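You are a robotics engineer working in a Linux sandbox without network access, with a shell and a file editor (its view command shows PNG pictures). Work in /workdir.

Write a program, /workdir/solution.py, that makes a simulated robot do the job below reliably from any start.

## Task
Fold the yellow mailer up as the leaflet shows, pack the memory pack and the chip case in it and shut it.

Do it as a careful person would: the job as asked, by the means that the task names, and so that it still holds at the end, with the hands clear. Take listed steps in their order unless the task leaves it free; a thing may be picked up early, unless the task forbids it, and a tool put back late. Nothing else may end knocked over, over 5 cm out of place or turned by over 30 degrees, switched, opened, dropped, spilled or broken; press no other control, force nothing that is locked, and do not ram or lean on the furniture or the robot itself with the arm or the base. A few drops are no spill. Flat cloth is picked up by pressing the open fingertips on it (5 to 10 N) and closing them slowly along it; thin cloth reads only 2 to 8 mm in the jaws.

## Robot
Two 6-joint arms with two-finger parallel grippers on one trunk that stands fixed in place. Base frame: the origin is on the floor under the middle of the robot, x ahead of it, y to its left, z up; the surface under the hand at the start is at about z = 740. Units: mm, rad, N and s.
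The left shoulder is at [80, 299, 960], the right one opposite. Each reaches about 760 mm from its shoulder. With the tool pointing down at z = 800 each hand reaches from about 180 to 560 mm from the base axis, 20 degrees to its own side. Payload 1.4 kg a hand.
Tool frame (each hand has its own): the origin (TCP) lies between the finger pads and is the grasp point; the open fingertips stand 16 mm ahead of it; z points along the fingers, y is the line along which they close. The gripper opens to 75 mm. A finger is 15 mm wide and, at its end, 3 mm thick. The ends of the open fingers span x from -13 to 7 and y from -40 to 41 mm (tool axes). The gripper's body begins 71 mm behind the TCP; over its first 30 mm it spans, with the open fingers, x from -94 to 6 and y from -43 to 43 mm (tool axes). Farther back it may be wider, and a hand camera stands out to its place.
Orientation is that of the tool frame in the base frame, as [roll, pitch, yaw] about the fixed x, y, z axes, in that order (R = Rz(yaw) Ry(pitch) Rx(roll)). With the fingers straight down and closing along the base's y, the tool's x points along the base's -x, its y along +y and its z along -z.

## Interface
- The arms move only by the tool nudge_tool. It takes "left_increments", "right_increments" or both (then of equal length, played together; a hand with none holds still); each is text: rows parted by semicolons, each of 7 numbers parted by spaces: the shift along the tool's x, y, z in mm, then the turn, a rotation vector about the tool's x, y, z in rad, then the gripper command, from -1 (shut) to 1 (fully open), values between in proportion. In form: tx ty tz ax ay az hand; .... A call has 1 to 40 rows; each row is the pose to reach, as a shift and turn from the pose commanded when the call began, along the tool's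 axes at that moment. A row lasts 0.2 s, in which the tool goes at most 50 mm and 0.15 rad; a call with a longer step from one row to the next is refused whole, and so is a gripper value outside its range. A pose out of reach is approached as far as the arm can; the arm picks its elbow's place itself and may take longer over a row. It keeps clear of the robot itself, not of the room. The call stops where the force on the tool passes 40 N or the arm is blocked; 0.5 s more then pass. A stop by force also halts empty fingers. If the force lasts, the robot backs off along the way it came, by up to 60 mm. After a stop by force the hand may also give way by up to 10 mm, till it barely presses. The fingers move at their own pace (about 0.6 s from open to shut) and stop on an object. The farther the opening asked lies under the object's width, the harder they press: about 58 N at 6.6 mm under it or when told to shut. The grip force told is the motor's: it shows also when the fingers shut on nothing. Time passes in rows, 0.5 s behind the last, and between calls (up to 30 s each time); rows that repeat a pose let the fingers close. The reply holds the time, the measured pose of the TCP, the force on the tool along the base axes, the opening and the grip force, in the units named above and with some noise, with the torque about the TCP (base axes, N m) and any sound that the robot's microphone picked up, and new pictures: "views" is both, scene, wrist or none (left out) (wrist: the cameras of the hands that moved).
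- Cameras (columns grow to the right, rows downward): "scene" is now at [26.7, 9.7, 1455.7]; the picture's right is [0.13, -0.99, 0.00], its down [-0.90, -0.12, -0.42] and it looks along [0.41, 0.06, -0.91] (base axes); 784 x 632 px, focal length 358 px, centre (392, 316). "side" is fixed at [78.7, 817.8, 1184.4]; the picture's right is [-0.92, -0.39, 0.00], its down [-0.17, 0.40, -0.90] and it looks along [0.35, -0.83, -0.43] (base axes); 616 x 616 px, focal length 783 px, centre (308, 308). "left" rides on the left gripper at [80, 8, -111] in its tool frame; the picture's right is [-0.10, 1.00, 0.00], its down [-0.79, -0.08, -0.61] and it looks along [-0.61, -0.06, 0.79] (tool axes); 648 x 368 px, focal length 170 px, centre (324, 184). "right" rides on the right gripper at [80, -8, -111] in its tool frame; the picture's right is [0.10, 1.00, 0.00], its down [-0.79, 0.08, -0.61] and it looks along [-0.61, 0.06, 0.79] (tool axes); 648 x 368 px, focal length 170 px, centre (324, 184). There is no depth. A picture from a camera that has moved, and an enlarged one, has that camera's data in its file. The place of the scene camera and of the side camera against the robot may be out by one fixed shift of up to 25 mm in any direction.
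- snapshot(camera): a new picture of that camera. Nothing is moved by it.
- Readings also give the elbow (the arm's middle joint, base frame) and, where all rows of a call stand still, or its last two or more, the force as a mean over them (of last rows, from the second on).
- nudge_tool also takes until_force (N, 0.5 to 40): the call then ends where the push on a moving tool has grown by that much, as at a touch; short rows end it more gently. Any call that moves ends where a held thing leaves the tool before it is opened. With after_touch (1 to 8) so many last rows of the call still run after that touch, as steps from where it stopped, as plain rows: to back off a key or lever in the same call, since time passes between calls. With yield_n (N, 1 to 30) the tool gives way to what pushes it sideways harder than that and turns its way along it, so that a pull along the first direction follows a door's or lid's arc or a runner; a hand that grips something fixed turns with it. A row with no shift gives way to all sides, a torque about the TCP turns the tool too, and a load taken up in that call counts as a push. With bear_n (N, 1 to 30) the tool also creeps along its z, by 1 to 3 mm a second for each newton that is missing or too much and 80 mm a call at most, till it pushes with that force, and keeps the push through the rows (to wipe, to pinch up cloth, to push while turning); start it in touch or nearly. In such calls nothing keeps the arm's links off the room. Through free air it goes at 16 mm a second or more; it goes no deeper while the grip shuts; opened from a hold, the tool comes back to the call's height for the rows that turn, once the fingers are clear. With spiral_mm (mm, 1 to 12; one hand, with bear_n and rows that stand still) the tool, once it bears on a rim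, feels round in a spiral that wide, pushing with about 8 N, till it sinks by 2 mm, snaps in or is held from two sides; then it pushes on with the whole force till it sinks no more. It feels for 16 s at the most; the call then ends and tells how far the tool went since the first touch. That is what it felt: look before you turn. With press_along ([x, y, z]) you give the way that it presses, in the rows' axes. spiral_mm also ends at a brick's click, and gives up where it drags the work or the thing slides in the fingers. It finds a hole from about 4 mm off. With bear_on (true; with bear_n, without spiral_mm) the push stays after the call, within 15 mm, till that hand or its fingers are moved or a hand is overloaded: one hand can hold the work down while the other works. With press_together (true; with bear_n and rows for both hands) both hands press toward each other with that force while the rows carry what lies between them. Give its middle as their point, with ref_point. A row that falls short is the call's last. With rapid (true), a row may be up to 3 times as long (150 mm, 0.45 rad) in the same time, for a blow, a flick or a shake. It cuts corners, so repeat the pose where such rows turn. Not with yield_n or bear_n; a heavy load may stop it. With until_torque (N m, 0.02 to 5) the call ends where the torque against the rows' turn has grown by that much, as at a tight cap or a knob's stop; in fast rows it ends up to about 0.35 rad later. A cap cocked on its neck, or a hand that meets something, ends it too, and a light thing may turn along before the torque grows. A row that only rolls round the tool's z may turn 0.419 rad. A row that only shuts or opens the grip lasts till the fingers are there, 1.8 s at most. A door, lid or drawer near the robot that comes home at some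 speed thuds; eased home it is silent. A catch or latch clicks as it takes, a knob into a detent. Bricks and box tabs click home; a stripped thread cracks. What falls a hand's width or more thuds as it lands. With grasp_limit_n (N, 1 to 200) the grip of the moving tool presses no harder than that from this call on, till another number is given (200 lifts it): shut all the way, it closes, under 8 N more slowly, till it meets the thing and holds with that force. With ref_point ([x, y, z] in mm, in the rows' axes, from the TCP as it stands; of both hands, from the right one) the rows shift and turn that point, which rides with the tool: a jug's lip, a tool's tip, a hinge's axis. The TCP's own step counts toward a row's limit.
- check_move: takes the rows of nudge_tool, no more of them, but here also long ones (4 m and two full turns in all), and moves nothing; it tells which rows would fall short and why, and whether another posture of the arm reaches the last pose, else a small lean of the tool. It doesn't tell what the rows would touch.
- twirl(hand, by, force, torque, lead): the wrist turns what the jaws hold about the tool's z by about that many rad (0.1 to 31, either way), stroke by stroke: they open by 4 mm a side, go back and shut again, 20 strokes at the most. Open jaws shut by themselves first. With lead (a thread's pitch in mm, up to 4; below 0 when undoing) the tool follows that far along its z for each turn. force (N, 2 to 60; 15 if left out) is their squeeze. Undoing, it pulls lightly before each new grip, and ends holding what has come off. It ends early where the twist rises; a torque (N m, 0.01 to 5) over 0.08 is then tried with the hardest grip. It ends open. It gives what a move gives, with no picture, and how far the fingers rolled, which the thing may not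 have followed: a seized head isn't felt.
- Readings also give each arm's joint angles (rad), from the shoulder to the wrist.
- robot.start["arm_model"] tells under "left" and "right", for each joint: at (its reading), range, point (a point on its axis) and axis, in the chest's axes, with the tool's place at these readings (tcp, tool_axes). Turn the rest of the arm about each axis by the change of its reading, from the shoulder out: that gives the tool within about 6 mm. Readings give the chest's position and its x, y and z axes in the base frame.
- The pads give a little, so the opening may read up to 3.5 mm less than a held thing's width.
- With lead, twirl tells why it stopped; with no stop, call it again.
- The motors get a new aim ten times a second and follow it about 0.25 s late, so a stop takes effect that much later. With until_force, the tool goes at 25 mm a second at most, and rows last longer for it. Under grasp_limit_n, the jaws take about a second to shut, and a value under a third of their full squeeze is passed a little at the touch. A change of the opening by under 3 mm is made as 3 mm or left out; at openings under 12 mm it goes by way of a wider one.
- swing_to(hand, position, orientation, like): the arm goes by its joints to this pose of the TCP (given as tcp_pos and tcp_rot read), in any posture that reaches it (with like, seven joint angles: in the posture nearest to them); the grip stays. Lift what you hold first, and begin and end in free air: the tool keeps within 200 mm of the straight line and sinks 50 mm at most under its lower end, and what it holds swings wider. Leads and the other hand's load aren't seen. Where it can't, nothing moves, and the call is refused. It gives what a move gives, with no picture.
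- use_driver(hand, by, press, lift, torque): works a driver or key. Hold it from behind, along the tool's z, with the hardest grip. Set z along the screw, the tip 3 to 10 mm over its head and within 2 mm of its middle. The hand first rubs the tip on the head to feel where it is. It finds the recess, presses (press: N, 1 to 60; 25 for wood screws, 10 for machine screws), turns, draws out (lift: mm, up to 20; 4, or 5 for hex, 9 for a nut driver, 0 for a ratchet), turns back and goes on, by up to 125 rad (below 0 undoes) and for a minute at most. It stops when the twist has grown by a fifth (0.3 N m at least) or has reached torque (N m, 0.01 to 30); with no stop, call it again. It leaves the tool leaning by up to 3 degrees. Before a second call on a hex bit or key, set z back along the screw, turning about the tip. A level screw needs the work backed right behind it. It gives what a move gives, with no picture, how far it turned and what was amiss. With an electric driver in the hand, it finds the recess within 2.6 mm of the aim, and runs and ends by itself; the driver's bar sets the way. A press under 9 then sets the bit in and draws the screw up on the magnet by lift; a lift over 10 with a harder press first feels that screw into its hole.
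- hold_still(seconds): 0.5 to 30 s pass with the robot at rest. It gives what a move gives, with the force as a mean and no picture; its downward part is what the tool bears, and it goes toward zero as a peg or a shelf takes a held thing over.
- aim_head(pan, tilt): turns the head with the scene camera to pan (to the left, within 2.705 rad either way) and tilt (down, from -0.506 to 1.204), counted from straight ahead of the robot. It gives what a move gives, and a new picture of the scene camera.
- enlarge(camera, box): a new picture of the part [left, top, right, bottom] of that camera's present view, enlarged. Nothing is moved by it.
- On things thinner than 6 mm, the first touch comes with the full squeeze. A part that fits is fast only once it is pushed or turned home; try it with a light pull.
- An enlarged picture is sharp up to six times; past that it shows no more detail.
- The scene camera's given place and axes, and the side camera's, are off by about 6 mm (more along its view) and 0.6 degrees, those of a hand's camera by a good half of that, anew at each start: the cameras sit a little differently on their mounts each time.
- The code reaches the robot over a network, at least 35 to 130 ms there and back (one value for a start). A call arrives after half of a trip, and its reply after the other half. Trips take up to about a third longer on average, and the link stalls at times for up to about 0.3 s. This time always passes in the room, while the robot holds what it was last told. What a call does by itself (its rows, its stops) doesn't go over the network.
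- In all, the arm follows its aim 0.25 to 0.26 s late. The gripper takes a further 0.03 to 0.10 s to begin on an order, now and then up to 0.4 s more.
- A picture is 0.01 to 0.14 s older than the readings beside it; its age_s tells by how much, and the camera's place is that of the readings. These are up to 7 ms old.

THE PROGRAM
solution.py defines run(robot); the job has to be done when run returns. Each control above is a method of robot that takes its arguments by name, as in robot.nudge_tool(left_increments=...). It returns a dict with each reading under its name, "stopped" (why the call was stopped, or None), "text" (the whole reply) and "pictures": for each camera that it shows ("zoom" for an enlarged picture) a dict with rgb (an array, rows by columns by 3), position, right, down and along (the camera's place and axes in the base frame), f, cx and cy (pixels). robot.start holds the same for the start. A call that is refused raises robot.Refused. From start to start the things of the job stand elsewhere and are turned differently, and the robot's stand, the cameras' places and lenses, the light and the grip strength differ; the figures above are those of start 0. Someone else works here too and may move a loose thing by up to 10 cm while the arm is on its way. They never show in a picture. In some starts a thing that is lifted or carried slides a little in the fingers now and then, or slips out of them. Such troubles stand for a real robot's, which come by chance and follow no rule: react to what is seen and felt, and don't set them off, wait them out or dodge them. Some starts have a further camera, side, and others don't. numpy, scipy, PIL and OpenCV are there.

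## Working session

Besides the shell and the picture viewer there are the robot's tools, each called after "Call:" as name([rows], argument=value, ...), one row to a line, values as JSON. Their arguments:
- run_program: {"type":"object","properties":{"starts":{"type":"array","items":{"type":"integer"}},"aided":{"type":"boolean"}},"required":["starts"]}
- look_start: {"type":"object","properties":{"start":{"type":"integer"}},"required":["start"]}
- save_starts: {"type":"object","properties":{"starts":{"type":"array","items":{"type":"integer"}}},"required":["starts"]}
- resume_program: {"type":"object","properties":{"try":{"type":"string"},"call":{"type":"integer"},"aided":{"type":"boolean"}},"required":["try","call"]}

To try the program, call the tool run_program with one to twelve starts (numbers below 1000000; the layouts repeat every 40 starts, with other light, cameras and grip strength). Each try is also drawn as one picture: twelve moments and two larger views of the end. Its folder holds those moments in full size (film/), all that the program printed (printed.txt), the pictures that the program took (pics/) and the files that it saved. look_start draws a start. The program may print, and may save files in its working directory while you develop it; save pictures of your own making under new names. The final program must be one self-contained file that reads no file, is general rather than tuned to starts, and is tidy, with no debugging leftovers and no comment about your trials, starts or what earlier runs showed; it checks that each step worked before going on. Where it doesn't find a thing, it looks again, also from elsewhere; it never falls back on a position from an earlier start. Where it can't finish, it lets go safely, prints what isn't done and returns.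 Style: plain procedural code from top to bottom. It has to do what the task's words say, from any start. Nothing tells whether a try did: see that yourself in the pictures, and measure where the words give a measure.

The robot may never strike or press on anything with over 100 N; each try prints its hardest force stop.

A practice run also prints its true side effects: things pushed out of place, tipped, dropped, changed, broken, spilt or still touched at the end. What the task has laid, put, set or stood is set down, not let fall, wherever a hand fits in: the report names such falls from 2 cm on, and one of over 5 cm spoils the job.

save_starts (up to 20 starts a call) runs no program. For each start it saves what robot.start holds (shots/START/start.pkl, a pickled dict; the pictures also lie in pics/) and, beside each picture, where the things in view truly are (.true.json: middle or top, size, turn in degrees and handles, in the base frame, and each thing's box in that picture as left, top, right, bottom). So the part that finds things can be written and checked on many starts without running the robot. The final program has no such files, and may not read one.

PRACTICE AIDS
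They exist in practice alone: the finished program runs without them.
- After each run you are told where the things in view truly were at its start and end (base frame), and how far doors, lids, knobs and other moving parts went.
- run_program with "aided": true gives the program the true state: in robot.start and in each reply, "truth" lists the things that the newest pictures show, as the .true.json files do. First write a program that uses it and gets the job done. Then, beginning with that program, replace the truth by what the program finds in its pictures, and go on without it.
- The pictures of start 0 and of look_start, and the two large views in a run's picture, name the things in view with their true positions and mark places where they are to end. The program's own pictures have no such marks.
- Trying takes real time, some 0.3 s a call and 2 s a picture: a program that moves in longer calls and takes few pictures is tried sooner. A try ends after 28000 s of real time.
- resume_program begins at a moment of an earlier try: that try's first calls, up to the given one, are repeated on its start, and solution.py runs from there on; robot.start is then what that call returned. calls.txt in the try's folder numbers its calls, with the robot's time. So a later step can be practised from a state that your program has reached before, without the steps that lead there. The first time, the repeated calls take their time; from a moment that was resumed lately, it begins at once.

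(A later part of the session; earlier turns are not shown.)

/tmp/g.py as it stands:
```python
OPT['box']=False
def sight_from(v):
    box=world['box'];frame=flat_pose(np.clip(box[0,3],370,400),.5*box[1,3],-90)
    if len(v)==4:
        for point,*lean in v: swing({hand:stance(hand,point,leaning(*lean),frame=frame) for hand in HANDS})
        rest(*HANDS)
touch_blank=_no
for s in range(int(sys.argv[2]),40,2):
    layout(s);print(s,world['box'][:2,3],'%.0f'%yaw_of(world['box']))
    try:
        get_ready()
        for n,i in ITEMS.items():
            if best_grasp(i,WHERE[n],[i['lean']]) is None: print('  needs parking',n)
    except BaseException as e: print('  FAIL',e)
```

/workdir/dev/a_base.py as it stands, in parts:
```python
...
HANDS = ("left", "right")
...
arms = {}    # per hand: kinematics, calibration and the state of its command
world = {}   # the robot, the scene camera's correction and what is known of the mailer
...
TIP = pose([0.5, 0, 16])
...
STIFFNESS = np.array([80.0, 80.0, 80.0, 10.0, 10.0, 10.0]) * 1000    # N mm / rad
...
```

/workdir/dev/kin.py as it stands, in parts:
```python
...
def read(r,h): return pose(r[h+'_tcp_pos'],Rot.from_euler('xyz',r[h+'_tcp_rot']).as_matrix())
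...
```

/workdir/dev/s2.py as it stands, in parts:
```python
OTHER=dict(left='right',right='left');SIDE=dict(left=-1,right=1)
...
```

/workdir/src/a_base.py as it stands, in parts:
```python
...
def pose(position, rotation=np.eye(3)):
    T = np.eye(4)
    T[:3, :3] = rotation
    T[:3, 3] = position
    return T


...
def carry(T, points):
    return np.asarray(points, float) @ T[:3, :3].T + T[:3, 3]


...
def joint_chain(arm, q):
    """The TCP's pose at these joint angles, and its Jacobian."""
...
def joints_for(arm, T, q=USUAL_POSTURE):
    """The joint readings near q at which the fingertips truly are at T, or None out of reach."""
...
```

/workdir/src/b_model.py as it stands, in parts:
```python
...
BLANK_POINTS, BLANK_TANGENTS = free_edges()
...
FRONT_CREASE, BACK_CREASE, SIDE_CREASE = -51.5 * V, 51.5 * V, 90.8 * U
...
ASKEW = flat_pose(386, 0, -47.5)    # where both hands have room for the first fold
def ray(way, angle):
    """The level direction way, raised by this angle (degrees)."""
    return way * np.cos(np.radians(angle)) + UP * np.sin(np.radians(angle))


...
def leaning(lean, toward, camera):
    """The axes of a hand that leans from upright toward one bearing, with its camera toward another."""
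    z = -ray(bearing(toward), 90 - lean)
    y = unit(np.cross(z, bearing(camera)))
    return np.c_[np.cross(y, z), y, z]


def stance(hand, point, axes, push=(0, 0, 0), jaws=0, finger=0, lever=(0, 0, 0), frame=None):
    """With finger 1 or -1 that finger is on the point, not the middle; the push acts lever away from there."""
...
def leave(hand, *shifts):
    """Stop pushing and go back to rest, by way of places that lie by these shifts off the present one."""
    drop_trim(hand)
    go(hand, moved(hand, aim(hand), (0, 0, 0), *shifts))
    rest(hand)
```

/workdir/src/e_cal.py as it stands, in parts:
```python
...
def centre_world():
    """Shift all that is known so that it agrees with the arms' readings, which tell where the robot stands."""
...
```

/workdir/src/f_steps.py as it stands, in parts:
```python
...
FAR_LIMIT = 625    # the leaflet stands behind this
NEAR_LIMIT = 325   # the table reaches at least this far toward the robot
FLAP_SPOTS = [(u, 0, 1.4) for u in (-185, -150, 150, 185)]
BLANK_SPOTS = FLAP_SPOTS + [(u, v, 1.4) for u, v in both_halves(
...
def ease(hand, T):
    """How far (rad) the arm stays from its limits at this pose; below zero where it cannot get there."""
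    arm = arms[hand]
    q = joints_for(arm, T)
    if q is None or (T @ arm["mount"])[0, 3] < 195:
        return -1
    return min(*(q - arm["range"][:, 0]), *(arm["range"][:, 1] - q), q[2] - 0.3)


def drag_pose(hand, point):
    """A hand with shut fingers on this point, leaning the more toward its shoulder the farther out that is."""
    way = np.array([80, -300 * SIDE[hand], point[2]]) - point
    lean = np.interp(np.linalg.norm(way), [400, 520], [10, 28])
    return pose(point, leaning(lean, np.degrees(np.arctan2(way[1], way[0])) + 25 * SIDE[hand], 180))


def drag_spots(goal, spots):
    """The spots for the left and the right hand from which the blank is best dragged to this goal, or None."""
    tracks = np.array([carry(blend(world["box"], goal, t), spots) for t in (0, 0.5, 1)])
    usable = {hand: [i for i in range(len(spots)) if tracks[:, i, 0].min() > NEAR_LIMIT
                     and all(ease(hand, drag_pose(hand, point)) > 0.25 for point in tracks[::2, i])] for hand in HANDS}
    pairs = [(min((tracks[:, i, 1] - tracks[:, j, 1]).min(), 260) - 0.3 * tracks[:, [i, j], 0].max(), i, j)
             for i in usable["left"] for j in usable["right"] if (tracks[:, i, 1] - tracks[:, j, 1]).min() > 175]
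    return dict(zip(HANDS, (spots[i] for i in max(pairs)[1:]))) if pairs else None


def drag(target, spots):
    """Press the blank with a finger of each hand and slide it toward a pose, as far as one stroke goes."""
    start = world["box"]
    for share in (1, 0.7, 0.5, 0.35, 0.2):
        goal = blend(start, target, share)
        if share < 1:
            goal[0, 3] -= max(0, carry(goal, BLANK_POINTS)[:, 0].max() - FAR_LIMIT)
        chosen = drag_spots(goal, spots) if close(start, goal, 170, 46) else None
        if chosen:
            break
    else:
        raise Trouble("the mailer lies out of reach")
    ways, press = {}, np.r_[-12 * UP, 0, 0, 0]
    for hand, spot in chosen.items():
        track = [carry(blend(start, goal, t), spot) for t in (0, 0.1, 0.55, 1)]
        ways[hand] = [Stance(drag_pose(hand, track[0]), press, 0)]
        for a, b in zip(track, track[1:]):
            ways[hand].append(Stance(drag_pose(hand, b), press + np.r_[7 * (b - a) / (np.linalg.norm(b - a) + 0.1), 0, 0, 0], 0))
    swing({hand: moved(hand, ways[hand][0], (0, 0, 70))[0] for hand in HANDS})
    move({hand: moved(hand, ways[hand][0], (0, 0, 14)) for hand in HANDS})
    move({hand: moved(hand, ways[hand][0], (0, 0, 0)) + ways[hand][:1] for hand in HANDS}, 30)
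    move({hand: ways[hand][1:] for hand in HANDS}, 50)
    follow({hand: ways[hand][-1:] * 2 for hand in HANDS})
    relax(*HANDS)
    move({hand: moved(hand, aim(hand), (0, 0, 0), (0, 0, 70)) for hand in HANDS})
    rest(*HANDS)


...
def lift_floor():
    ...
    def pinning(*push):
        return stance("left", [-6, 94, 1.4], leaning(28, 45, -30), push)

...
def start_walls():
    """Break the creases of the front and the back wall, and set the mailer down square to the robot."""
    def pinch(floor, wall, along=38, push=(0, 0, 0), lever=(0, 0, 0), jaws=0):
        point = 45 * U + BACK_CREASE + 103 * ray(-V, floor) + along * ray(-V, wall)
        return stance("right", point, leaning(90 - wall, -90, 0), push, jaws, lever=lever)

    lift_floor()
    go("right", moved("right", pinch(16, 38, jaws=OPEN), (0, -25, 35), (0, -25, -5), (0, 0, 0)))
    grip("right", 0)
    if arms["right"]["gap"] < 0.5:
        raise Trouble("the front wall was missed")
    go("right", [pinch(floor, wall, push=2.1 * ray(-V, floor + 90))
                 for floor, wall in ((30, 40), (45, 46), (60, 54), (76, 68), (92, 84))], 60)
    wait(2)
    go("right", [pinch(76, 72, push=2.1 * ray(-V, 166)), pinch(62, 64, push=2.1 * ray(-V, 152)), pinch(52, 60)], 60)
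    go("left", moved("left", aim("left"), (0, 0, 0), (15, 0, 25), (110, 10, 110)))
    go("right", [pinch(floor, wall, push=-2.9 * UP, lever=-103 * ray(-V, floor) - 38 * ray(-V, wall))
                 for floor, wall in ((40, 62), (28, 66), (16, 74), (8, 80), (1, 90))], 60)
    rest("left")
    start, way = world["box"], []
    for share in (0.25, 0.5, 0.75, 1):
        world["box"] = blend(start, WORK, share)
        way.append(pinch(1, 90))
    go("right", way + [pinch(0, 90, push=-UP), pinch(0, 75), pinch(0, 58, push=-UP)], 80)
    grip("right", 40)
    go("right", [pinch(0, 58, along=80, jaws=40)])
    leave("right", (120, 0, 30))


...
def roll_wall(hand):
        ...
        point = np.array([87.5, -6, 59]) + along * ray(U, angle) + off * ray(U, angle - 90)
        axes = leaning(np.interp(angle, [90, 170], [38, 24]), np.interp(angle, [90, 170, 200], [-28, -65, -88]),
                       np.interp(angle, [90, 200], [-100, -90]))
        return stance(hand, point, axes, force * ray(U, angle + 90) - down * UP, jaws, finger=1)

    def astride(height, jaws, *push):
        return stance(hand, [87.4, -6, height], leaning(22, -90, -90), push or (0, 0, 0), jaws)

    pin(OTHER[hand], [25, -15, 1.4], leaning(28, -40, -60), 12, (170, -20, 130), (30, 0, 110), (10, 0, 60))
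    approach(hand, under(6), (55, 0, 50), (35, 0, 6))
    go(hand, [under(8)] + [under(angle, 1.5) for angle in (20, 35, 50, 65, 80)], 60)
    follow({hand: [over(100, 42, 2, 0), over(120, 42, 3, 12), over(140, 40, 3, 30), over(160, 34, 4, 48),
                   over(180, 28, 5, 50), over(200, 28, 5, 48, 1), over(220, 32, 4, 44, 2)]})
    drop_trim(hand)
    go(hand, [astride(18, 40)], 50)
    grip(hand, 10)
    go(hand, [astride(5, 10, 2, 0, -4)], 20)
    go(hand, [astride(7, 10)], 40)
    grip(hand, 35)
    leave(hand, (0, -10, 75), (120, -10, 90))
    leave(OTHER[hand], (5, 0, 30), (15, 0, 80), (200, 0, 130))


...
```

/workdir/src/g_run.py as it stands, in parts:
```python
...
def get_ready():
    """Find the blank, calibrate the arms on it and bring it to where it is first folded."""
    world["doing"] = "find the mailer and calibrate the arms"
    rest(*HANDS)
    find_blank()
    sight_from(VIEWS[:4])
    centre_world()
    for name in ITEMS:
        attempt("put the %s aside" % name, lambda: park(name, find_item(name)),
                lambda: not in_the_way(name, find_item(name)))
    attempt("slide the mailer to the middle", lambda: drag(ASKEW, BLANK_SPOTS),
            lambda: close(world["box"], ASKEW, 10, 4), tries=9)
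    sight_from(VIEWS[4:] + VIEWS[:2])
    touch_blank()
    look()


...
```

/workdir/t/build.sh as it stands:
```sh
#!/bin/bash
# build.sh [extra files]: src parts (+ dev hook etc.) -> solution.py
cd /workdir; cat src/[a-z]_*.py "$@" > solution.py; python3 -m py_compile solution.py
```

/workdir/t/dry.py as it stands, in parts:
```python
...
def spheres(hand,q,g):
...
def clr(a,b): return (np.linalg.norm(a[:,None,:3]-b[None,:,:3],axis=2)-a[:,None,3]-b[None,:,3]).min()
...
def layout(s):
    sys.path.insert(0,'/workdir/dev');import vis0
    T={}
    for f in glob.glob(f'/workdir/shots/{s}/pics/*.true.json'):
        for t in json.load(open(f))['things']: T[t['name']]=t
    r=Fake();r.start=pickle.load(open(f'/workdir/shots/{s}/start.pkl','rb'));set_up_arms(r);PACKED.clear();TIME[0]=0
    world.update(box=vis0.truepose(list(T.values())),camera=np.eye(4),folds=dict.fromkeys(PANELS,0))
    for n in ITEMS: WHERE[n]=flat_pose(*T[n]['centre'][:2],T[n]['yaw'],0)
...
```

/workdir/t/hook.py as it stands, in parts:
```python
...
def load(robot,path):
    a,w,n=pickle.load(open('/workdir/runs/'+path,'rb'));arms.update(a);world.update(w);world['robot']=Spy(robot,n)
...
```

```bash
cd /workdir; python3 - <<'E'
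s=open('src/f_steps.py').read()
s=s.replace('''NEAR_LIMIT = 325   # the table reaches at least this far toward the robot
''','')
s=s.replace('''    if q is None or (T @ arm["mount"])[0, 3] < 195:
        return -1
''','''    camera = (T @ arm["mount"])[:3, 3]
    if q is None or (camera[0] < 195 and camera[2] < 862):    # the camera would meet the robot's base plate
        return -1
''')
s=s.replace("[400, 520], [10, 28])","[310, 400, 520], [0, 10, 28])")
s=s.replace("tracks[:, i, 0].min() > NEAR_LIMIT","tracks[:, i, 0].min() > world[\"near limit\"]")
s=s.replace("[25, -15, 1.4], leaning(28, -40, -60), 12, (170, -20, 130), (30, 0, 110), (10, 0, 60))","[30, -14, 1.4], leaning(29, -40, -55), 13, (170, -30, 130), (30, -15, 110), (10, -5, 60))")
s=s.replace("leave(OTHER[hand], (5, 0, 30), (15, 0, 80), (200, 0, 130))","leave(OTHER[hand], (5, 0, 30), (15, -10, 80), (200, -30, 130))")
open('src/f_steps.py','w').write(s)
s=open('src/g_run.py').read()
s=s.replace('''    centre_world()
''','''    centre_world()
    # Pressing is safe where the blank shows that there is table.
    world["near limit"] = min(325, carry(world["box"], BLANK_POINTS)[:, 0].min() + 55)
''')
open('src/g_run.py','w').write(s)
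E
cat > /tmp/o2.py <<'E'
layout(3);world['box']=ASKEW
def cq(h,s):
    a=arms[h];q=joints_for(a,s.pose)
    if q is None: return None
    T,J=joint_chain(a,q);return q,q+J.T@np.r_[s.push[:3],s.push[3:]+np.cross(T[:3,:3]@TIP[:3,3],s.push[:3])]/STIFFNESS
def pinch(floor,wall,u): return stance('right',u*U+BACK_CREASE+103*ray(-V,floor)+38*ray(-V,wall),leaning(90-wall,-90,0),2.1*ray(-V,floor+90))
for u in(45,55):
  for fl,wl in((92,84),(90,76),(86,76)):
    r=[cq('right',pinch(a,b,u)) for a,b in((60,54),(76,68),(fl,wl))];W=np.vstack([spheres('right',x[1],0) for x in r]);WA=np.vstack([spheres('right',x[0],0) for x in r]);out=[]
    for pu in(-6,6):
      for tw in(30,45,60):
        for cam in(-45,-30,-15):
            q=cq('left',stance('left',[pu,94,1.4],leaning(28,tw,cam),(0,0,-16)))
            if q: out.append((int(clr(W,spheres('left',q[1],0))),int(clr(WA,spheres('left',q[0],0))),pu,tw,cam,round(q[1][2],2)))
    print(u,fl,wl,[o for o in out if o[2:5]==(-6,45,-30)],sorted([o for o in out if o[2]==-6])[-2:],sorted(out)[-2:])
E
python3 t/dry.py "exec(open('/tmp/o2.py').read())" & sed -i 's/range(int(sys.argv\[2\]),40,2)/eval(sys.argv[2])/' /tmp/g.py; python3 t/dry.py "exec(open('/tmp/g.py').read())" "(2,36,15,0,25,37,26)" | cut -c1-110; wait
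```

```text
45 92 84 [(32, 41, -6, 45, -30, np.float64(1.35))] [(39, 49, -6, 45, -45, np.float64(1.36)), (41, 46, -6, 60, -45, np.float64(1.08))] [(44, 50, 6, 60, -45, np.float64(1.17)), (46, 53, 6, 45, -45, np.float64(1.43))]
45 90 76 [(51, 62, -6, 45, -30, np.float64(1.35))] [(58, 70, -6, 45, -45, np.float64(1.36)), (59, 71, -6, 60, -45, np.float64(1.08))] [(64, 74, 6, 45, -45, np.float64(1.43)), (65, 75, 6, 60, -45, np.float64(1.17))]
45 86 76 [(57, 67, -6, 45, -30, np.float64(1.35))] [(64, 75, -6, 45, -45, np.float64(1.36)), (65, 75, -6, 60, -45, np.float64(1.08))] [(69, 81, 6, 45, -45, np.float64(1.43)), (71, 80, 6, 60, -45, np.float64(1.17))]
55 92 84 [(38, 46, -6, 45, -30, np.float64(1.35))] [(45, 53, -6, 60, -45, np.float64(1.08)), (46, 53, -6, 45, -45, np.float64(1.36))] [(50, 47, 6, 30, -45, np.float64(1.64)), (51, 57, 6, 45, -45, np.float64(1.43))]
55 90 76 [(56, 66, -6, 45, -30, np.float64(1.35))] [(64, 73, -6, 45, -45, np.float64(1.36)), (65, 76, -6, 60, -45, np.float64(1.08))] [(70, 78, 6, 45, -45, np.float64(1.43)), (70, 80, 6, 60, -45, np.float64(1.17))]
55 86 76 [(62, 73, -6, 45, -30, np.float64(1.35))] [(70, 80, -6, 45, -45, np.float64(1.36)), (71, 82, -6, 60, -45, np.float64(1.08))] [(75, 84, 6, 45, -45, np.float64(1.43)), (76, 87, 6, 60, -45, np.float64(1.17))]
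2 [308.   11.5] -97
  drag -> [362.6   3.5] -62 [(-185, 0), (120, 0)] xmax 621
  ! drag:59  l+r clr 130 base 20 j3 1.79 lim 0.77
  ! drag:60  l+r clr 143 base 20 j3 1.79 lim 0.80
  ! drag:60  l+r clr 143 base 20 j3 1.79 lim 0.80
  drag -> [386.   0.] -48 [(-185, 0), (55, -80)] xmax 620
36 [276.6   6.5] -79
  parked chip case [ 400. -370.]
  ! drag:58  l+r clr 117 base 8 j3 2.19 lim 0.61
  ! drag:59  l+r clr 72 base -5 j3 1.79 lim 0.62
  drag -> [386.   0.] -48 [(-185, 0), (55, -80)] xmax 620
15 [303.5 -55.3] -108
  parked memory pack [405. 370.]
  ! drag:58  l+r clr 192 base 20 j3 1.82 lim 0.73
  drag -> [361.2 -16.6] -66 [(-185, 0), (120, 0)] xmax 623
  drag -> [386.   0.] -48 [(-185, 0), (55, -80)] xmax 620
0 [307.3 136. ] -78
  parked chip case [ 400. -370.]
  ! drag:58  l+r clr 167 base -5 j3 1.75 lim 0.61
  ! drag:59  l+r clr 110 base -9 j3 1.80 lim 0.60
  drag -> [386.   0.] -48 [(-185, 0), (55, -80)] xmax 620
25 [339.  -37.7] -89
  parked memory pack [405. 370.]
  drag -> [386.   0.] -48 [(-150, 0), (185, 0)] xmax 620
  needs parking chip case
37 [312.  -5.] -109
  parked memory pack [405. 370.]
  ! drag:58  l+r clr 190 base 21 j3 1.84 lim 0.88
  drag -> [362.5  -1.5] -66 [(-185, 0), (120, 0)] xmax 625
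  ! drag:59  l+r clr 133 base 21 j3 1.78 lim 0.78
  ! drag:60  l+r clr 146 base 21 j3 1.78 lim 0.79
  ! drag:60  l+r clr 146 base 21 j3 1.78 lim 0.79
  drag -> [386.   0.] -48 [(-185, 0), (55, -80)] xmax 620
26 [327.4 150.1] -109
  parked chip case [ 400. -370.]
  ! drag:58  l+r clr 212 base 20 j3 1.73 lim 0.90
  drag -> [362.5  45. ] -66 [(-185, 0), (120, 0)] xmax 625
  ! drag:59  l+r clr 144 base 21 j3 1.80 lim 0.74
  ! drag:60  l+r clr 144 base 21 j3 1.80 lim 0.80
  ! drag:60  l+r clr 144 base 21 j3 1.80 lim 0.80
  drag -> [386.   0.] -48 [(-185, 0), (55, -80)] xmax 620
```

```bash
cd /workdir; python3 - <<'E'
s=open('src/f_steps.py').read()
s=s.replace('''    camera = (T @ arm["mount"])[:3, 3]
    if q is None or (camera[0] < 195 and camera[2] < 862):    # the camera would meet the robot's base plate
        return -1
''','''    if q is None or (T @ arm["mount"])[0, 3] < 200:    # nearer, the camera would meet the robot's base plate
        return -1
''')
s=s.replace('''    return pose(point, leaning(lean, np.degrees(np.arctan2(way[1], way[0])) + 25 * SIDE[hand], 180))
''','''    toward = np.degrees(np.arctan2(way[1], way[0])) + 25 * SIDE[hand]
    return pose(point, leaning(lean, toward, -SIDE[hand] * np.interp(point[0], [250, 380], [100, 170])))
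''')
s=s.replace("leaning(28, 45, -30), push","leaning(28, 45, -36), push").replace("(76, 68), (92, 84))","(76, 68), (88, 80))")
open('src/f_steps.py','w').write(s)
E
python3 t/dry.py "exec(open('/tmp/g.py').read())" "range(0,40,2)" > /tmp/g0.txt & python3 t/dry.py "exec(open('/tmp/g.py').read())" "range(1,40,2)" > /tmp/g1.txt; wait; cat /tmp/g0.txt /tmp/g1.txt | grep -B3 "!\|FAIL" | cut -c1-110; cat /tmp/g0.txt /tmp/g1.txt | grep -c drag
```

```text
0 [307.3 136. ] -78
  parked chip case [ 400. -370.]
  ! drag:59  l+r clr 34 base 43 j3 1.70 lim 0.49
--
  drag -> [386.   0.] -48 [(-50, 135), (185, 0)] xmax 620
20 [ 488.5 -157.4] -56
  parked memory pack [405. 370.]
  ! drag:56 swing l+r clr 207 base 139 j3 0.47 lim 0.36
--
  drag -> [386.   0.] -48 [(-50, 135), (185, 0)] xmax 620
36 [276.6   6.5] -79
  parked chip case [ 400. -370.]
  ! drag:56 swing l+r clr 20 base 47 j3 1.92 lim 0.37
  ! drag:57  l+r clr 20 base 16 j3 2.07 lim 0.60
  ! drag:58  l+r clr 20 base 8 j3 2.12 lim 0.58
  ! drag:59  l+r clr -15 base 26 j3 1.76 lim 0.60
--
  drag -> [386.   0.] -48 [(-50, 185), (150, 0)] xmax 620
3 [456.3 -36. ] -83
  parked memory pack [405. 370.]
  ! drag:56 swing l+r clr 199 base 134 j3 0.49 lim 0.36
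--
  drag -> [386.   0.] -48 [(-50, 185), (55, -80)] xmax 620
13 [ 432.7 -126.2] -94
  parked memory pack [405. 370.]
  ! drag:56 swing l+r clr 177 base 129 j3 0.46 lim 0.36
69
```

```bash
cd /workdir; python3 - <<'E'
s=open('src/f_steps.py').read()
a=s.index("    pairs = [(min((tracks");b=s.index("def drag(target")
s=s[:a]+'''    pairs = []
    for i in usable["left"]:
        for j in usable["right"]:
            xs, apart = tracks[:, [i, j], 0], tracks[:, i, 1] - tracks[:, j, 1]
            room = np.min(apart - np.interp(xs, [250, 380], [150, 88]).sum(1))
            if room > 0:
                pairs.append((min(room, 80) - 0.4 * np.abs(xs - 400).max(), i, j))
    return dict(zip(HANDS, (spots[i] for i in max(pairs)[1:]))) if pairs else None


'''+s[b:]
s=s.replace('''all(ease(hand, drag_pose(hand, point)) > 0.25 for point in tracks[::2, i])]''','''all(ease(hand, drag_pose(hand, point)) > 0.35 for point in tracks[::2, i])]''')
open('src/f_steps.py','w').write(s)
s=open('src/g_run.py').read()
s=s.replace('min(325, carry(world["box"], BLANK_POINTS)[:, 0].min() + 55)','np.clip(carry(world["box"], BLANK_POINTS)[:, 0].min() + 55, 240, 325)')
open('src/g_run.py','w').write(s)
E
python3 t/dry.py "exec(open('/tmp/g.py').read())" "range(0,40,2)" > /tmp/g0.txt & python3 t/dry.py "exec(open('/tmp/g.py').read())" "range(1,40,2)" > /tmp/g1.txt; wait; cat /tmp/g0.txt /tmp/g1.txt | grep -B2 "!\|FAIL" | cut -c1-110; cat /tmp/g0.txt /tmp/g1.txt | grep -c drag; t/build.sh t/hook.py
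```

```text
20 [ 488.5 -157.4] -56
  parked memory pack [405. 370.]
  ! drag:61 swing l+r clr 207 base 139 j3 0.47 lim 0.36
--
13 [ 432.7 -126.2] -94
  parked memory pack [405. 370.]
  ! drag:61 swing l+r clr 177 base 129 j3 0.46 lim 0.36
63
```

Call:
run_program(starts=[0,4,7,20], aided=true)

```text
start 0: the program ran to its end; ended at 250 s after 143 calls; force stops 0; side effects: none; picture: runs/082_start0/film.png
truly, at the start (base frame, mm): yellow mailer middle [307.0, 136.0, 741.0], turned -78.0 degrees; memory pack middle [353.0, 393.0, 748.0], turned -169.0 degrees; yellow mailer inside top [311.0, 137.0, 743.0], turned -78.0 degrees; chip case middle [372.0, -271.0, 748.0], turned -11.0 degrees; yellow mailer left wall top middle [276.0, 286.0, 741.0], turned to -0.0 degrees (shut 90.0, open 0.0); yellow mailer left inner wall middle [269.0, 317.0, 741.0], turned to -0.0 degrees (shut 90.0, open 0.0); yellow mailer left outer wall middle [283.0, 254.0, 741.0], turned to -0.0 degrees (shut 90.0, open 0.0); yellow mailer right front ear middle [252.0, 12.0, 741.0], turned to -0.0 degrees (shut 90.0, open 0.0); yellow mailer right wall top middle [339.0, -14.0, 741.0], turned to -0.0 degrees (shut 90.0, open 0.0); yellow mailer right outer wall middle [332.0, 18.0, 741.0], turned to -0.0 degrees (shut 90.0, open 0.0); yellow mailer right inner wall middle [345.0, -45.0, 741.0], turned to -0.0 degrees (shut 90.0, open 0.0); yellow mailer left front ear middle [207.0, 227.0, 741.0], turned to -0.0 degrees (shut 90.0, open 0.0); yellow mailer left back ear middle [363.0, 260.0, 741.0], turned to 0.0 degrees (shut 90.0, open 0.0); yellow mailer front wall middle [228.0, 120.0, 741.0], turned to 0.0 degrees (shut 90.0, open 0.0); yellow mailer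 right back ear middle [408.0, 45.0, 741.0], turned to 0.0 degrees (shut 90.0, open 0.0); yellow mailer left lid wing middle [444.0, 268.0, 741.0], turned to 0.0 degrees (shut 90.0, open 0.0)
truly, at the end (base frame, mm): yellow mailer middle [377.0, -3.0, 741.0], turned -90.0 degrees; memory pack middle [353.0, 393.0, 748.0], turned -169.0 degrees; yellow mailer inside top [381.0, -3.0, 743.0], turned -90.0 degrees; chip case middle [412.0, -370.0, 748.0], turned 0.0 degrees; yellow mailer right inner wall middle [377.0, -188.0, 743.0], turned to 0.1 degrees (shut 90.0, open 0.0); yellow mailer left inner wall middle [378.0, 182.0, 742.0], turned to 0.0 degrees (shut 90.0, open 0.0); yellow mailer right wall top middle [377.0, -156.0, 742.0], turned to 0.5 degrees (shut 90.0, open 0.0); yellow mailer left wall top middle [377.0, 150.0, 742.0], turned to 0.0 degrees (shut 90.0, open 0.0); yellow mailer right front ear middle [308.0, -113.0, 763.0], turned to -0.0 degrees (shut 90.0, open 0.0); yellow mailer left front ear middle [308.0, 107.0, 763.0], turned to 0.0 degrees (shut 90.0, open 0.0); yellow mailer right outer wall middle [377.0, -124.0, 742.0], turned to 0.8 degrees (shut 90.0, open 0.0); yellow mailer left outer wall middle [377.0, 117.0, 742.0], turned to 0.6 degrees (shut 90.0, open 0.0)
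truly, parts that move: yellow mailer left wall top turns from 90 (shut) to 0 (open) degrees: -0 at the start, -0 to 0.1 on the way, 0 at the end; yellow mailer left inner wall turns from 90 (shut) to 0 (open) degrees: -0 at the start, -0 to -0 on the way, 0 at the end; yellow mailer left outer wall turns from 90 (shut) to 0 (open) degrees: -0 at the start, -0 to 2.4 on the way, 0.6 at the end; yellow mailer right front ear turns from 90 (shut) to 0 (open) degrees: -0 at the start, -0 to 0.1 on the way, -0 at the end; yellow mailer right wall top turns from 90 (shut) to 0 (open) degrees: -0 at the start, -0 to 0.6 on the way, 0.5 at the end; yellow mailer right outer wall turns from 90 (shut) to 0 (open) degrees: -0 at the start, -0.2 to 2.3 on the way, 0.8 at the end; yellow mailer right inner wall turns from 90 (shut) to 0 (open) degrees: -0 at the start, -0 to 0.1 on the way, 0.1 at the end; yellow mailer left front ear turns from 90 (shut) to 0 (open) degrees: -0 at the start, -0 to -0 on the way, 0 at the end
blank [297.4 117.4] -78 t2w [ -9.6 -19.6]
L21 32s [find the mailer and calibrate the arms] [297.4 117.4] -78.1 moved [-0.  0.] -0.0  
  item memory pack  [352.3 393.2 740. ] -169
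  item chip case  [ 373.  -270.7  739.5] -11
  item chip case  [ 373.  -270.7  739.5] -11
  item chip case right [ 373.  -270.7  739.5] -11
  hold chip case 47.5 [-13.5   0.9   2.3]
  hold chip case 47.5 [-13.4   0.6   2.2]
L45 59s [put the chip case aside] [307.3 136.4] -78.1 moved [0. 0.] 0.0  
  item chip case  [ 413.2 -369.6  739.5] 0
L55 81s [slide the mailer to the middle] [363.2  33.3] -60.2 moved [112.4  33.5] 18.0  
L64 99s [slide the mailer to the middle] [378.5   3. ] -48.9 moved [33.9 -1.7] 11.3  
L95 152s [slide the mailer to the middle] [378.5   3. ] -48.9 moved [0. 0.] -0.0  
L109 179s [slide the mailer to the middle] [378.5   3. ] -48.9 moved [0. 0.] -0.0  
L129 235s [lift the front and the back wall] [377.3  -2.7] -89.9 moved [ 2.7 -2.7] 0.1  
While trying to lift the front and the back wall: the left hand cannot reach [471.  -9. 803.].
L134 240s [lift the front and the back wall] [377.3  -2.7] -89.9 moved [0. 0.] -0.0  
While trying to lift the front and the back wall: the left hand cannot reach [471.  -9. 803.].
L139 245s [lift the front and the back wall] [377.3  -2.7] -89.9 moved [0. 0.] -0.0  
Not done: could not lift the front and the back wall, nor what comes after it: it did not work in 3 tries.
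calls 143 clock 250.1 clicks 0

start 4: the program crashed; ended at 193 s after 113 calls; force stops 0; side effects: none; picture: runs/082_start4/film.png
truly, at the start (base frame, mm): yellow mailer middle [399.0, -60.0, 741.0], turned -147.0 degrees; memory pack middle [374.0, 265.0, 748.0], turned 71.0 degrees; yellow mailer inside top [401.0, -63.0, 743.0], turned -147.0 degrees; chip case middle [356.0, -342.0, 748.0], turned 12.0 degrees; yellow mailer front wall middle [354.0, 8.0, 741.0], turned to 0.0 degrees (shut 90.0, open 0.0); yellow mailer right back ear middle [350.0, -186.0, 741.0], turned to 0.0 degrees (shut 90.0, open 0.0); yellow mailer left front ear middle [447.0, 67.0, 741.0], turned to -0.0 degrees (shut 90.0, open 0.0); yellow mailer right lid wing middle [402.0, -249.0, 741.0], turned to 0.0 degrees (shut 90.0, open 0.0); yellow mailer right front ear middle [263.0, -53.0, 741.0], turned to -0.0 degrees (shut 90.0, open 0.0); yellow mailer right wall top middle [270.0, -144.0, 741.0], turned to -0.0 degrees (shut 90.0, open 0.0); yellow mailer right outer wall middle [298.0, -126.0, 741.0], turned to -0.0 degrees (shut 90.0, open 0.0); yellow mailer right inner wall middle [244.0, -161.0, 741.0], turned to -0.0 degrees (shut 90.0, open 0.0); yellow mailer back wall middle [443.0, -127.0, 741.0], turned to -0.0 degrees (shut 90.0, open 0.0); yellow mailer left outer wall middle [499.0, 7.0, 741.0], turned to -0.0 degrees (shut 90.0, open 0.0); yellow mailer lid middle [487.0, -194.0, 741.0], turned to -0.0 degrees (shut 90.0, open 0.0); yellow mailer left wall top middle [527.0, 25.0, 741.0], turned to -0.0 degrees (shut 90.0, open 0.0)
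truly, at the end (base frame, mm): yellow mailer middle [380.0, 3.0, 742.0], turned -48.0 degrees; memory pack middle [413.0, 368.0, 748.0], turned -1.0 degrees; yellow mailer inside top [383.0, 5.0, 743.0], turned -48.0 degrees; chip case middle [356.0, -342.0, 748.0], turned 12.0 degrees; yellow mailer left inner wall middle [258.0, 141.0, 742.0], turned to 0.2 degrees (shut 90.0, open 0.0); yellow mailer left lid wing middle [434.0, 185.0, 742.0], turned to 0.4 degrees (shut 90.0, open 0.0); yellow mailer left wall top middle [279.0, 118.0, 742.0], turned to -0.1 degrees (shut 90.0, open 0.0); yellow mailer left back ear middle [367.0, 138.0, 742.0], turned to 0.4 degrees (shut 90.0, open 0.0); yellow mailer right front ear middle [394.0, -132.0, 742.0], turned to 0.2 degrees (shut 90.0, open 0.0)
truly, parts that move: yellow mailer front wall turns from 90 (shut) to 0 (open) degrees: 0 at the start, 0 to 0.3 on the way, 0.2 at the end; yellow mailer right back ear turns from 90 (shut) to 0 (open) degrees: 0 at the start, 0 to 0.5 on the way, 0.5 at the end; yellow mailer left front ear turns from 90 (shut) to 0 (open) degrees: -0 at the start, -0 to 0.3 on the way, 0.2 at the end; yellow mailer right lid wing turns from 90 (shut) to 0 (open) degrees: 0 at the start, 0 to 0.4 on the way, 0.4 at the end; yellow mailer right front ear turns from 90 (shut) to 0 (open) degrees: -0 at the start, -0 to 0.2 on the way, 0.2 at the end; yellow mailer right wall top turns from 90 (shut) to 0 (open) degrees: -0 at the start, -0.2 to 1 on the way, 0.8 at the end; yellow mailer right outer wall turns from 90 (shut) to 0 (open) degrees: -0 at the start, -0.1 to -0 on the way, -0 at the end; yellow mailer right inner wall turns from 90 (shut) to 0 (open) degrees: -0 at the start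, -0 to 0.2 on the way, 0.2 at the end
 -45.8] 32.6  
L64 103s [slide the mailer to the middle] [373.6 -10.6] -87.5 moved [-17.2  -1.1] 26.5  
L73 124s [slide the mailer to the middle] [378.4   8.5] -52.9 moved [-19.    5.6] 34.6  
L82 141s [slide the mailer to the middle] [380.5   2.5] -48.0 moved [ 6.1 -2. ] 4.9  
solution.py:1302: RuntimeWarning: invalid value encountered in scalar divide
  a=np.array([complex(*p) for p in a]);b=np.array([complex(*p) for p in b]);r=np.sum((b-b.mean())*np.conj(a-a.mean()));r/=abs(r);c=b.mean()-r*a.mean()
L113 193s [slide the mailer to the middle] [nan nan] nan moved [nan nan] nan  
  r = _umath_linalg.det(a, signature=signature)
Traceback (most recent call last):
  File "solution.py", line 1373, in run
    else: _run(Spy(robot))
          ~~~~^^^^^^^^^^^^
  File "solution.py", line 1267, in run
    get_ready()
    ~~~~~~~~~^^
  File "solution.py", line 1235, in get_ready
    sight_from(VIEWS[4:] + VIEWS[:2])
    ~~~~~~~~~~^^^^^^^^^^^^^^^^^^^^^^^
  File "solution.py", line 621, in sight_from
    if not close(box, world["box"], 2.5, 1):
           ~~~~~^^^^^^^^^^^^^^^^^^^^^^^^^^^
  File "solution.py", line 78, in close
    d = difference(A, B)
  File "solution.py", line 74, in difference
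    return np.r_[A[:3, 3] - B[:3, 3], rotvec(A[:3, :3] @ B[:3, :3].T)]
                                      ~~~~~~^^^^^^^^^^^^^^^^^^^^^^^^^
  File "solution.py", line 44, in rotvec
    return Rotation.from_matrix(rotation).as_rotvec()
           ~~~~~~~~~~~~~~~~~~~~^^^^^^^^^^
  File "scipy/spatial/transform/_rotation.pyx", line 1159, in scipy.spatial.transform._rotation.Rotation.from_matrix
numpy.linalg.LinAlgError: SVD did not converge

start 7: the program ran to its end; ended at 255 s after 146 calls; force stops 0; side effects: none; picture: runs/082_start7/film.png
truly, at the start (base frame, mm): yellow mailer middle [480.0, -106.0, 741.0], turned -93.0 degrees; memory pack middle [490.0, 266.0, 748.0], turned -39.0 degrees; yellow mailer inside top [484.0, -106.0, 743.0], turned -93.0 degrees; chip case middle [469.0, -394.0, 748.0], turned 9.0 degrees; yellow mailer right front ear middle [395.0, -212.0, 741.0], turned to -0.0 degrees (shut 90.0, open 0.0); yellow mailer front wall middle [399.0, -102.0, 741.0], turned to 0.0 degrees (shut 90.0, open 0.0); yellow mailer right outer wall middle [474.0, -226.0, 741.0], turned to -0.0 degrees (shut 90.0, open 0.0); yellow mailer left front ear middle [406.0, 8.0, 741.0], turned to -0.0 degrees (shut 90.0, open 0.0); yellow mailer right wall top middle [472.0, -259.0, 741.0], turned to -0.0 degrees (shut 90.0, open 0.0); yellow mailer right inner wall middle [470.0, -291.0, 741.0], turned to -0.0 degrees (shut 90.0, open 0.0); yellow mailer left wall top middle [487.0, 47.0, 741.0], turned to -0.0 degrees (shut 90.0, open 0.0); yellow mailer left inner wall middle [489.0, 79.0, 741.0], turned to -0.0 degrees (shut 90.0, open 0.0); yellow mailer left outer wall middle [486.0, 15.0, 741.0], turned to -0.0 degrees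 (shut 90.0, open 0.0); yellow mailer right back ear middle [554.0, -220.0, 741.0], turned to 0.0 degrees (shut 90.0, open 0.0); yellow mailer back wall middle [561.0, -110.0, 741.0], turned to -0.0 degrees (shut 90.0, open 0.0); yellow mailer left back ear middle [565.0, 0.0, 741.0], turned to 0.0 degrees (shut 90.0, open 0.0)
truly, at the end (base frame, mm): yellow mailer middle [372.0, -4.0, 741.0], turned -89.0 degrees; memory pack middle [410.0, 364.0, 748.0], turned 0.0 degrees; yellow mailer inside top [376.0, -4.0, 743.0], turned -89.0 degrees; chip case middle [469.0, -394.0, 748.0], turned 9.0 degrees; yellow mailer left inner wall middle [369.0, 181.0, 743.0], turned to 0.0 degrees (shut 90.0, open 0.0); yellow mailer right inner wall middle [376.0, -189.0, 743.0], turned to 0.2 degrees (shut 90.0, open 0.0); yellow mailer left wall top middle [370.0, 149.0, 742.0], turned to 0.0 degrees (shut 90.0, open 0.0); yellow mailer right wall top middle [375.0, -158.0, 742.0], turned to -0.1 degrees (shut 90.0, open 0.0); yellow mailer left front ear middle [301.0, 105.0, 763.0], turned to 0.0 degrees (shut 90.0, open 0.0); yellow mailer right front ear middle [304.0, -115.0, 763.0], turned to -0.0 degrees (shut 90.0, open 0.0); yellow mailer left outer wall middle [370.0, 116.0, 742.0], turned to 0.7 degrees (shut 90.0, open 0.0); yellow mailer right outer wall middle [374.0, -125.0, 742.0], turned to 0.7 degrees (shut 90.0, open 0.0)
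truly, parts that move: yellow mailer right front ear turns from 90 (shut) to 0 (open) degrees: -0 at the start, -0 to 0.1 on the way, -0 at the end; yellow mailer front wall turns from 90 (shut) to 0 (open) degrees: 0 at the start, -2.3 to 88.9 on the way, 48.7 at the end; yellow mailer right outer wall turns from 90 (shut) to 0 (open) degrees: -0 at the start, -0.1 to 2 on the way, 0.7 at the end; yellow mailer left front ear turns from 90 (shut) to 0 (open) degrees: -0 at the start, -0 to -0 on the way, 0 at the end; yellow mailer right wall top turns from 90 (shut) to 0 (open) degrees: -0 at the start, -0.4 to -0 on the way, -0.1 at the end; yellow mailer right inner wall turns from 90 (shut) to 0 (open) degrees: -0 at the start, -0 to 0.5 on the way, 0.2 at the end; yellow mailer left wall top turns from 90 (shut) to 0 (open) degrees: -0 at the start, -0 to -0 on the way, 0 at the end; yellow mailer left inner wall turns from 90 (shut) to 0 (open) degrees: -0 at the start, -0 to -0 on the way, 0 at the end
blank [ 481.  -128.8] -93 t2w [  1.2 -23.1]
L21 31s [find the mailer and calibrate the arms] [ 481.  -128.8] -93.1 moved [-0.  0.] 0.0  
  item memory pack  [490.6 271.1 740. ] -39
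  item memory pack  [490.6 271.1 740. ] -39
  item memory pack left [490.6 271.1 740. ] -39
  hold memory pack 35.3 [-1.2 -1.8  8.7]
  hold memory pack 35.3 [-1.5 -1.8  8.3]
L47 62s [put the memory pack aside] [ 480.6 -100.9] -93.1 moved [0. 0.] 0.0  
  item memory pack  [410.6 369.1 740. ] 0
  item chip case  [ 470.  -388.9  739.5] 9
L58 85s [slide the mailer to the middle] [391.7 -30.9] -67.9 moved [-65.2 -92.5] 25.1  
L67 105s [slide the mailer to the middle] [386.5   0.3] -49.0 moved [-30.8   6.9] 19.0  
L98 157s [slide the mailer to the middle] [386.5   0.3] -49.0 moved [0. 0.] -0.0  
L112 184s [slide the mailer to the middle] [386.5   0.3] -49.0 moved [0. 0.] -0.0  
L132 241s [lift the front and the back wall] [373.1   1.1] -89.0 moved [-1.1 -6.9] 1.0  
While trying to lift the front and the back wall: the left hand cannot reach [467.  -3. 803.].
L137 245s [lift the front and the back wall] [373.1   1.1] -89.0 moved [0. 0.] 0.0  
While trying to lift the front and the back wall: the left hand cannot reach [467.  -3. 803.].
L142 250s [lift the front and the back wall] [373.1   1.1] -89.0 moved [0. 0.] 0.0  
Not done: could not lift the front and the back wall, nor what comes after it: it did not work in 3 tries.
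calls 146 clock 255.1 clicks 0

start 20: the program crashed; ended at 109 s after 67 calls; force stops 0; side effects: none; picture: runs/082_start20/film.png
truly, at the start (base frame, mm): yellow mailer middle [488.0, -157.0, 741.0], turned -56.0 degrees; memory pack middle [450.0, 270.0, 748.0], turned 15.0 degrees; yellow mailer inside top [492.0, -155.0, 743.0], turned -56.0 degrees; chip case middle [481.0, -391.0, 748.0], turned 30.0 degrees; yellow mailer front wall middle [421.0, -202.0, 741.0], turned to 0.0 degrees (shut 90.0, open 0.0); yellow mailer left inner wall middle [386.0, -3.0, 741.0], turned to -0.0 degrees (shut 90.0, open 0.0); yellow mailer right front ear middle [483.0, -293.0, 741.0], turned to -0.0 degrees (shut 90.0, open 0.0); yellow mailer left wall top middle [403.0, -30.0, 741.0], turned to -0.0 degrees (shut 90.0, open 0.0); yellow mailer left front ear middle [361.0, -110.0, 741.0], turned to -0.0 degrees (shut 90.0, open 0.0); yellow mailer left outer wall middle [422.0, -57.0, 741.0], turned to -0.0 degrees (shut 90.0, open 0.0); yellow mailer right outer wall middle [555.0, -258.0, 741.0], turned to -0.0 degrees (shut 90.0, open 0.0); yellow mailer left back ear middle [494.0, -22.0, 741.0], turned to 0.0 degrees (shut 90.0, open 0.0); yellow mailer right wall top middle [574.0, -285.0, 741.0], turned to -0.0 degrees (shut 90.0, open 0.0); yellow mailer back wall middle [556.0, -112.0, 741.0], turned to -0.0 degrees (shut 90.0, open 0.0); yellow mailer right inner wall middle [591.0, -312.0, 741.0], turned to -0.0 degrees (shut 90.0, open 0.0); yellow mailer right back ear middle [616.0, -205.0, 741.0], turned to 0.0 degrees (shut 90.0, open 0.0)
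truly, at the end (base frame, mm): yellow mailer middle [393.0, -16.0, 742.0], turned -47.0 degrees; memory pack middle [415.0, 369.0, 748.0], turned 0.0 degrees; yellow mailer inside top [396.0, -14.0, 743.0], turned -47.0 degrees; chip case middle [481.0, -391.0, 748.0], turned 30.0 degrees; yellow mailer left inner wall middle [267.0, 120.0, 742.0], turned to 0.0 degrees (shut 90.0, open 0.0); yellow mailer right front ear middle [409.0, -151.0, 742.0], turned to 0.0 degrees (shut 90.0, open 0.0); yellow mailer left lid wing middle [442.0, 167.0, 742.0], turned to 0.3 degrees (shut 90.0, open 0.0); yellow mailer left wall top middle [289.0, 96.0, 742.0], turned to 0.0 degrees (shut 90.0, open 0.0); yellow mailer left back ear middle [377.0, 118.0, 742.0], turned to 0.5 degrees (shut 90.0, open 0.0)
truly, parts that move: yellow mailer front wall turns from 90 (shut) to 0 (open) degrees: 0 at the start, 0 to 0.2 on the way, 0.2 at the end; yellow mailer left inner wall turns from 90 (shut) to 0 (open) degrees: -0 at the start, -0 to -0 on the way, 0 at the end; yellow mailer right front ear turns from 90 (shut) to 0 (open) degrees: -0 at the start, -0 to -0 on the way, 0 at the end; yellow mailer left wall top turns from 90 (shut) to 0 (open) degrees: -0 at the start, -0 to -0 on the way, 0 at the end; yellow mailer left front ear turns from 90 (shut) to 0 (open) degrees: -0 at the start, -0 to 0.1 on the way, 0.1 at the end; yellow mailer left outer wall turns from 90 (shut) to 0 (open) degrees: -0 at the start, -0 to 0.1 on the way, 0 at the end; yellow mailer right outer wall turns from 90 (shut) to 0 (open) degrees: -0 at the start, -0.1 to -0 on the way, -0 at the end; yellow mailer left back ear turns from 90 (shut) to 0 (open) degrees: 0 at the start, 0 to 0.5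 on the way, 0.5 at the end
 RuntimeWarning: invalid value encountered in scalar divide
  a=np.array([complex(*p) for p in a]);b=np.array([complex(*p) for p in b]);r=np.sum((b-b.mean())*np.conj(a-a.mean()));r/=abs(r);c=b.mean()-r*a.mean()
L67 108s [slide the mailer to the middle] [nan nan] nan moved [nan nan] nan  
  r = _umath_linalg.det(a, signature=signature)
Traceback (most recent call last):
  File "solution.py", line 1373, in run
    else: _run(Spy(robot))
          ~~~~^^^^^^^^^^^^
  File "solution.py", line 1267, in run
    get_ready()
    ~~~~~~~~~^^
  File "solution.py", line 1233, in get_ready
    attempt("slide the mailer to the middle", lambda: drag(ASKEW, BLANK_SPOTS),
    ~~~~~~~^^^^^^^^^^^^^^^^^^^^^^^^^^^^^^^^^^^^^^^^^^^^^^^^^^^^^^^^^^^^^^^^^^^^
  File "solution.py", line 1201, in attempt
    if done():
       ~~~~^^
  File "solution.py", line 1234, in <lambda>
    lambda: close(world["box"], ASKEW, 10, 4), tries=9)
            ~~~~~^^^^^^^^^^^^^^^^^^^^^^^^^^^^
  File "solution.py", line 78, in close
    d = difference(A, B)
  File "solution.py", line 74, in difference
    return np.r_[A[:3, 3] - B[:3, 3], rotvec(A[:3, :3] @ B[:3, :3].T)]
                                      ~~~~~~^^^^^^^^^^^^^^^^^^^^^^^^^
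  File "solution.py", line 44, in rotvec
    return Rotation.from_matrix(rotation).as_rotvec()
           ~~~~~~~~~~~~~~~~~~~~^^^^^^^^^^
  File "scipy/spatial/transform/_rotation.pyx", line 1159, in scipy.spatial.transform._rotation.Rotation.from_matrix
numpy.linalg.LinAlgError: SVD did not converge
```

```bash
cd /workdir; python3 - <<'E'
import pickle,glob,cv2,numpy as np
for f in sorted(glob.glob('runs/082_start7/rec_*.pkl')):
    r=pickle.load(open(f,'rb'))
    if r['kind']=='look': print(f[-7:-4],len(r['truth']),[''.join(w[0] for w in n.split()) for n in r['truth']],round(r['pic']['f']))
r=pickle.load(open('runs/082_start7/rec_132.pkl','rb'));print(r['truth'][''],r['truth']['left inner wall'])
cv2.imwrite('/tmp/m.png',cv2.imdecode(r['png'],1)[...,::-1])
E
ls runs/082_start7/pics | tail -4
```

```text
021 9 ['', 'mp', 'i', 'cc', 'riw', 'rfe', 'rwt', 'row', 'fw'] 1273
047 9 ['', 'mp', 'i', 'cc', 'riw', 'rfe', 'rwt', 'row', 'fw'] 1273
058 10 ['', 'mp', 'i', 'cc', 'rfe', 'liw', 'riw', 'rwt', 'lwt', 'row'] 1273
067 10 ['', 'mp', 'i', 'cc', 'liw', 'llw', 'lwt', 'lbe', 'rfe', 'low'] 1058
098 10 ['', 'mp', 'i', 'cc', 'liw', 'llw', 'lwt', 'lbe', 'rfe', 'low'] 965
112 10 ['', 'mp', 'i', 'cc', 'liw', 'llw', 'lwt', 'lbe', 'rfe', 'low'] 965
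132 12 ['', 'mp', 'i', 'cc', 'liw', 'riw', 'lwt', 'rwt', 'lfe', 'rfe', 'low', 'row'] 1253
137 12 ['', 'mp', 'i', 'cc', 'liw', 'riw', 'lwt', 'rwt', 'lfe', 'rfe', 'low', 'row'] 1246
142 12 ['', 'mp', 'i', 'cc', 'liw', 'riw', 'lwt', 'rwt', 'lfe', 'rfe', 'low', 'row'] 1246
{'name': 'yellow mailer', 'centre': [372.0, -4.0, 741.0], 'size': [181.0, 103.0, 3.0], 'yaw': -89.0, 'tilt': 0, 'foot_top_z': [740.0, 743.0]} {'name': 'yellow mailer left inner wall', 'centre': [369.0, 181.0, 743.0], 'handles': [[369.0, 202.0, 743.0]], 'moves': 'turns', 'axis': [1.0, 0.02, 0.0], 'pivot': [370.0, 152.0, 742.0], 'now': 0.0, 'shut_open': [90.0, 0.0]}
165_zoom.json
165_zoom.png
171_zoom.json
171_zoom.png
```

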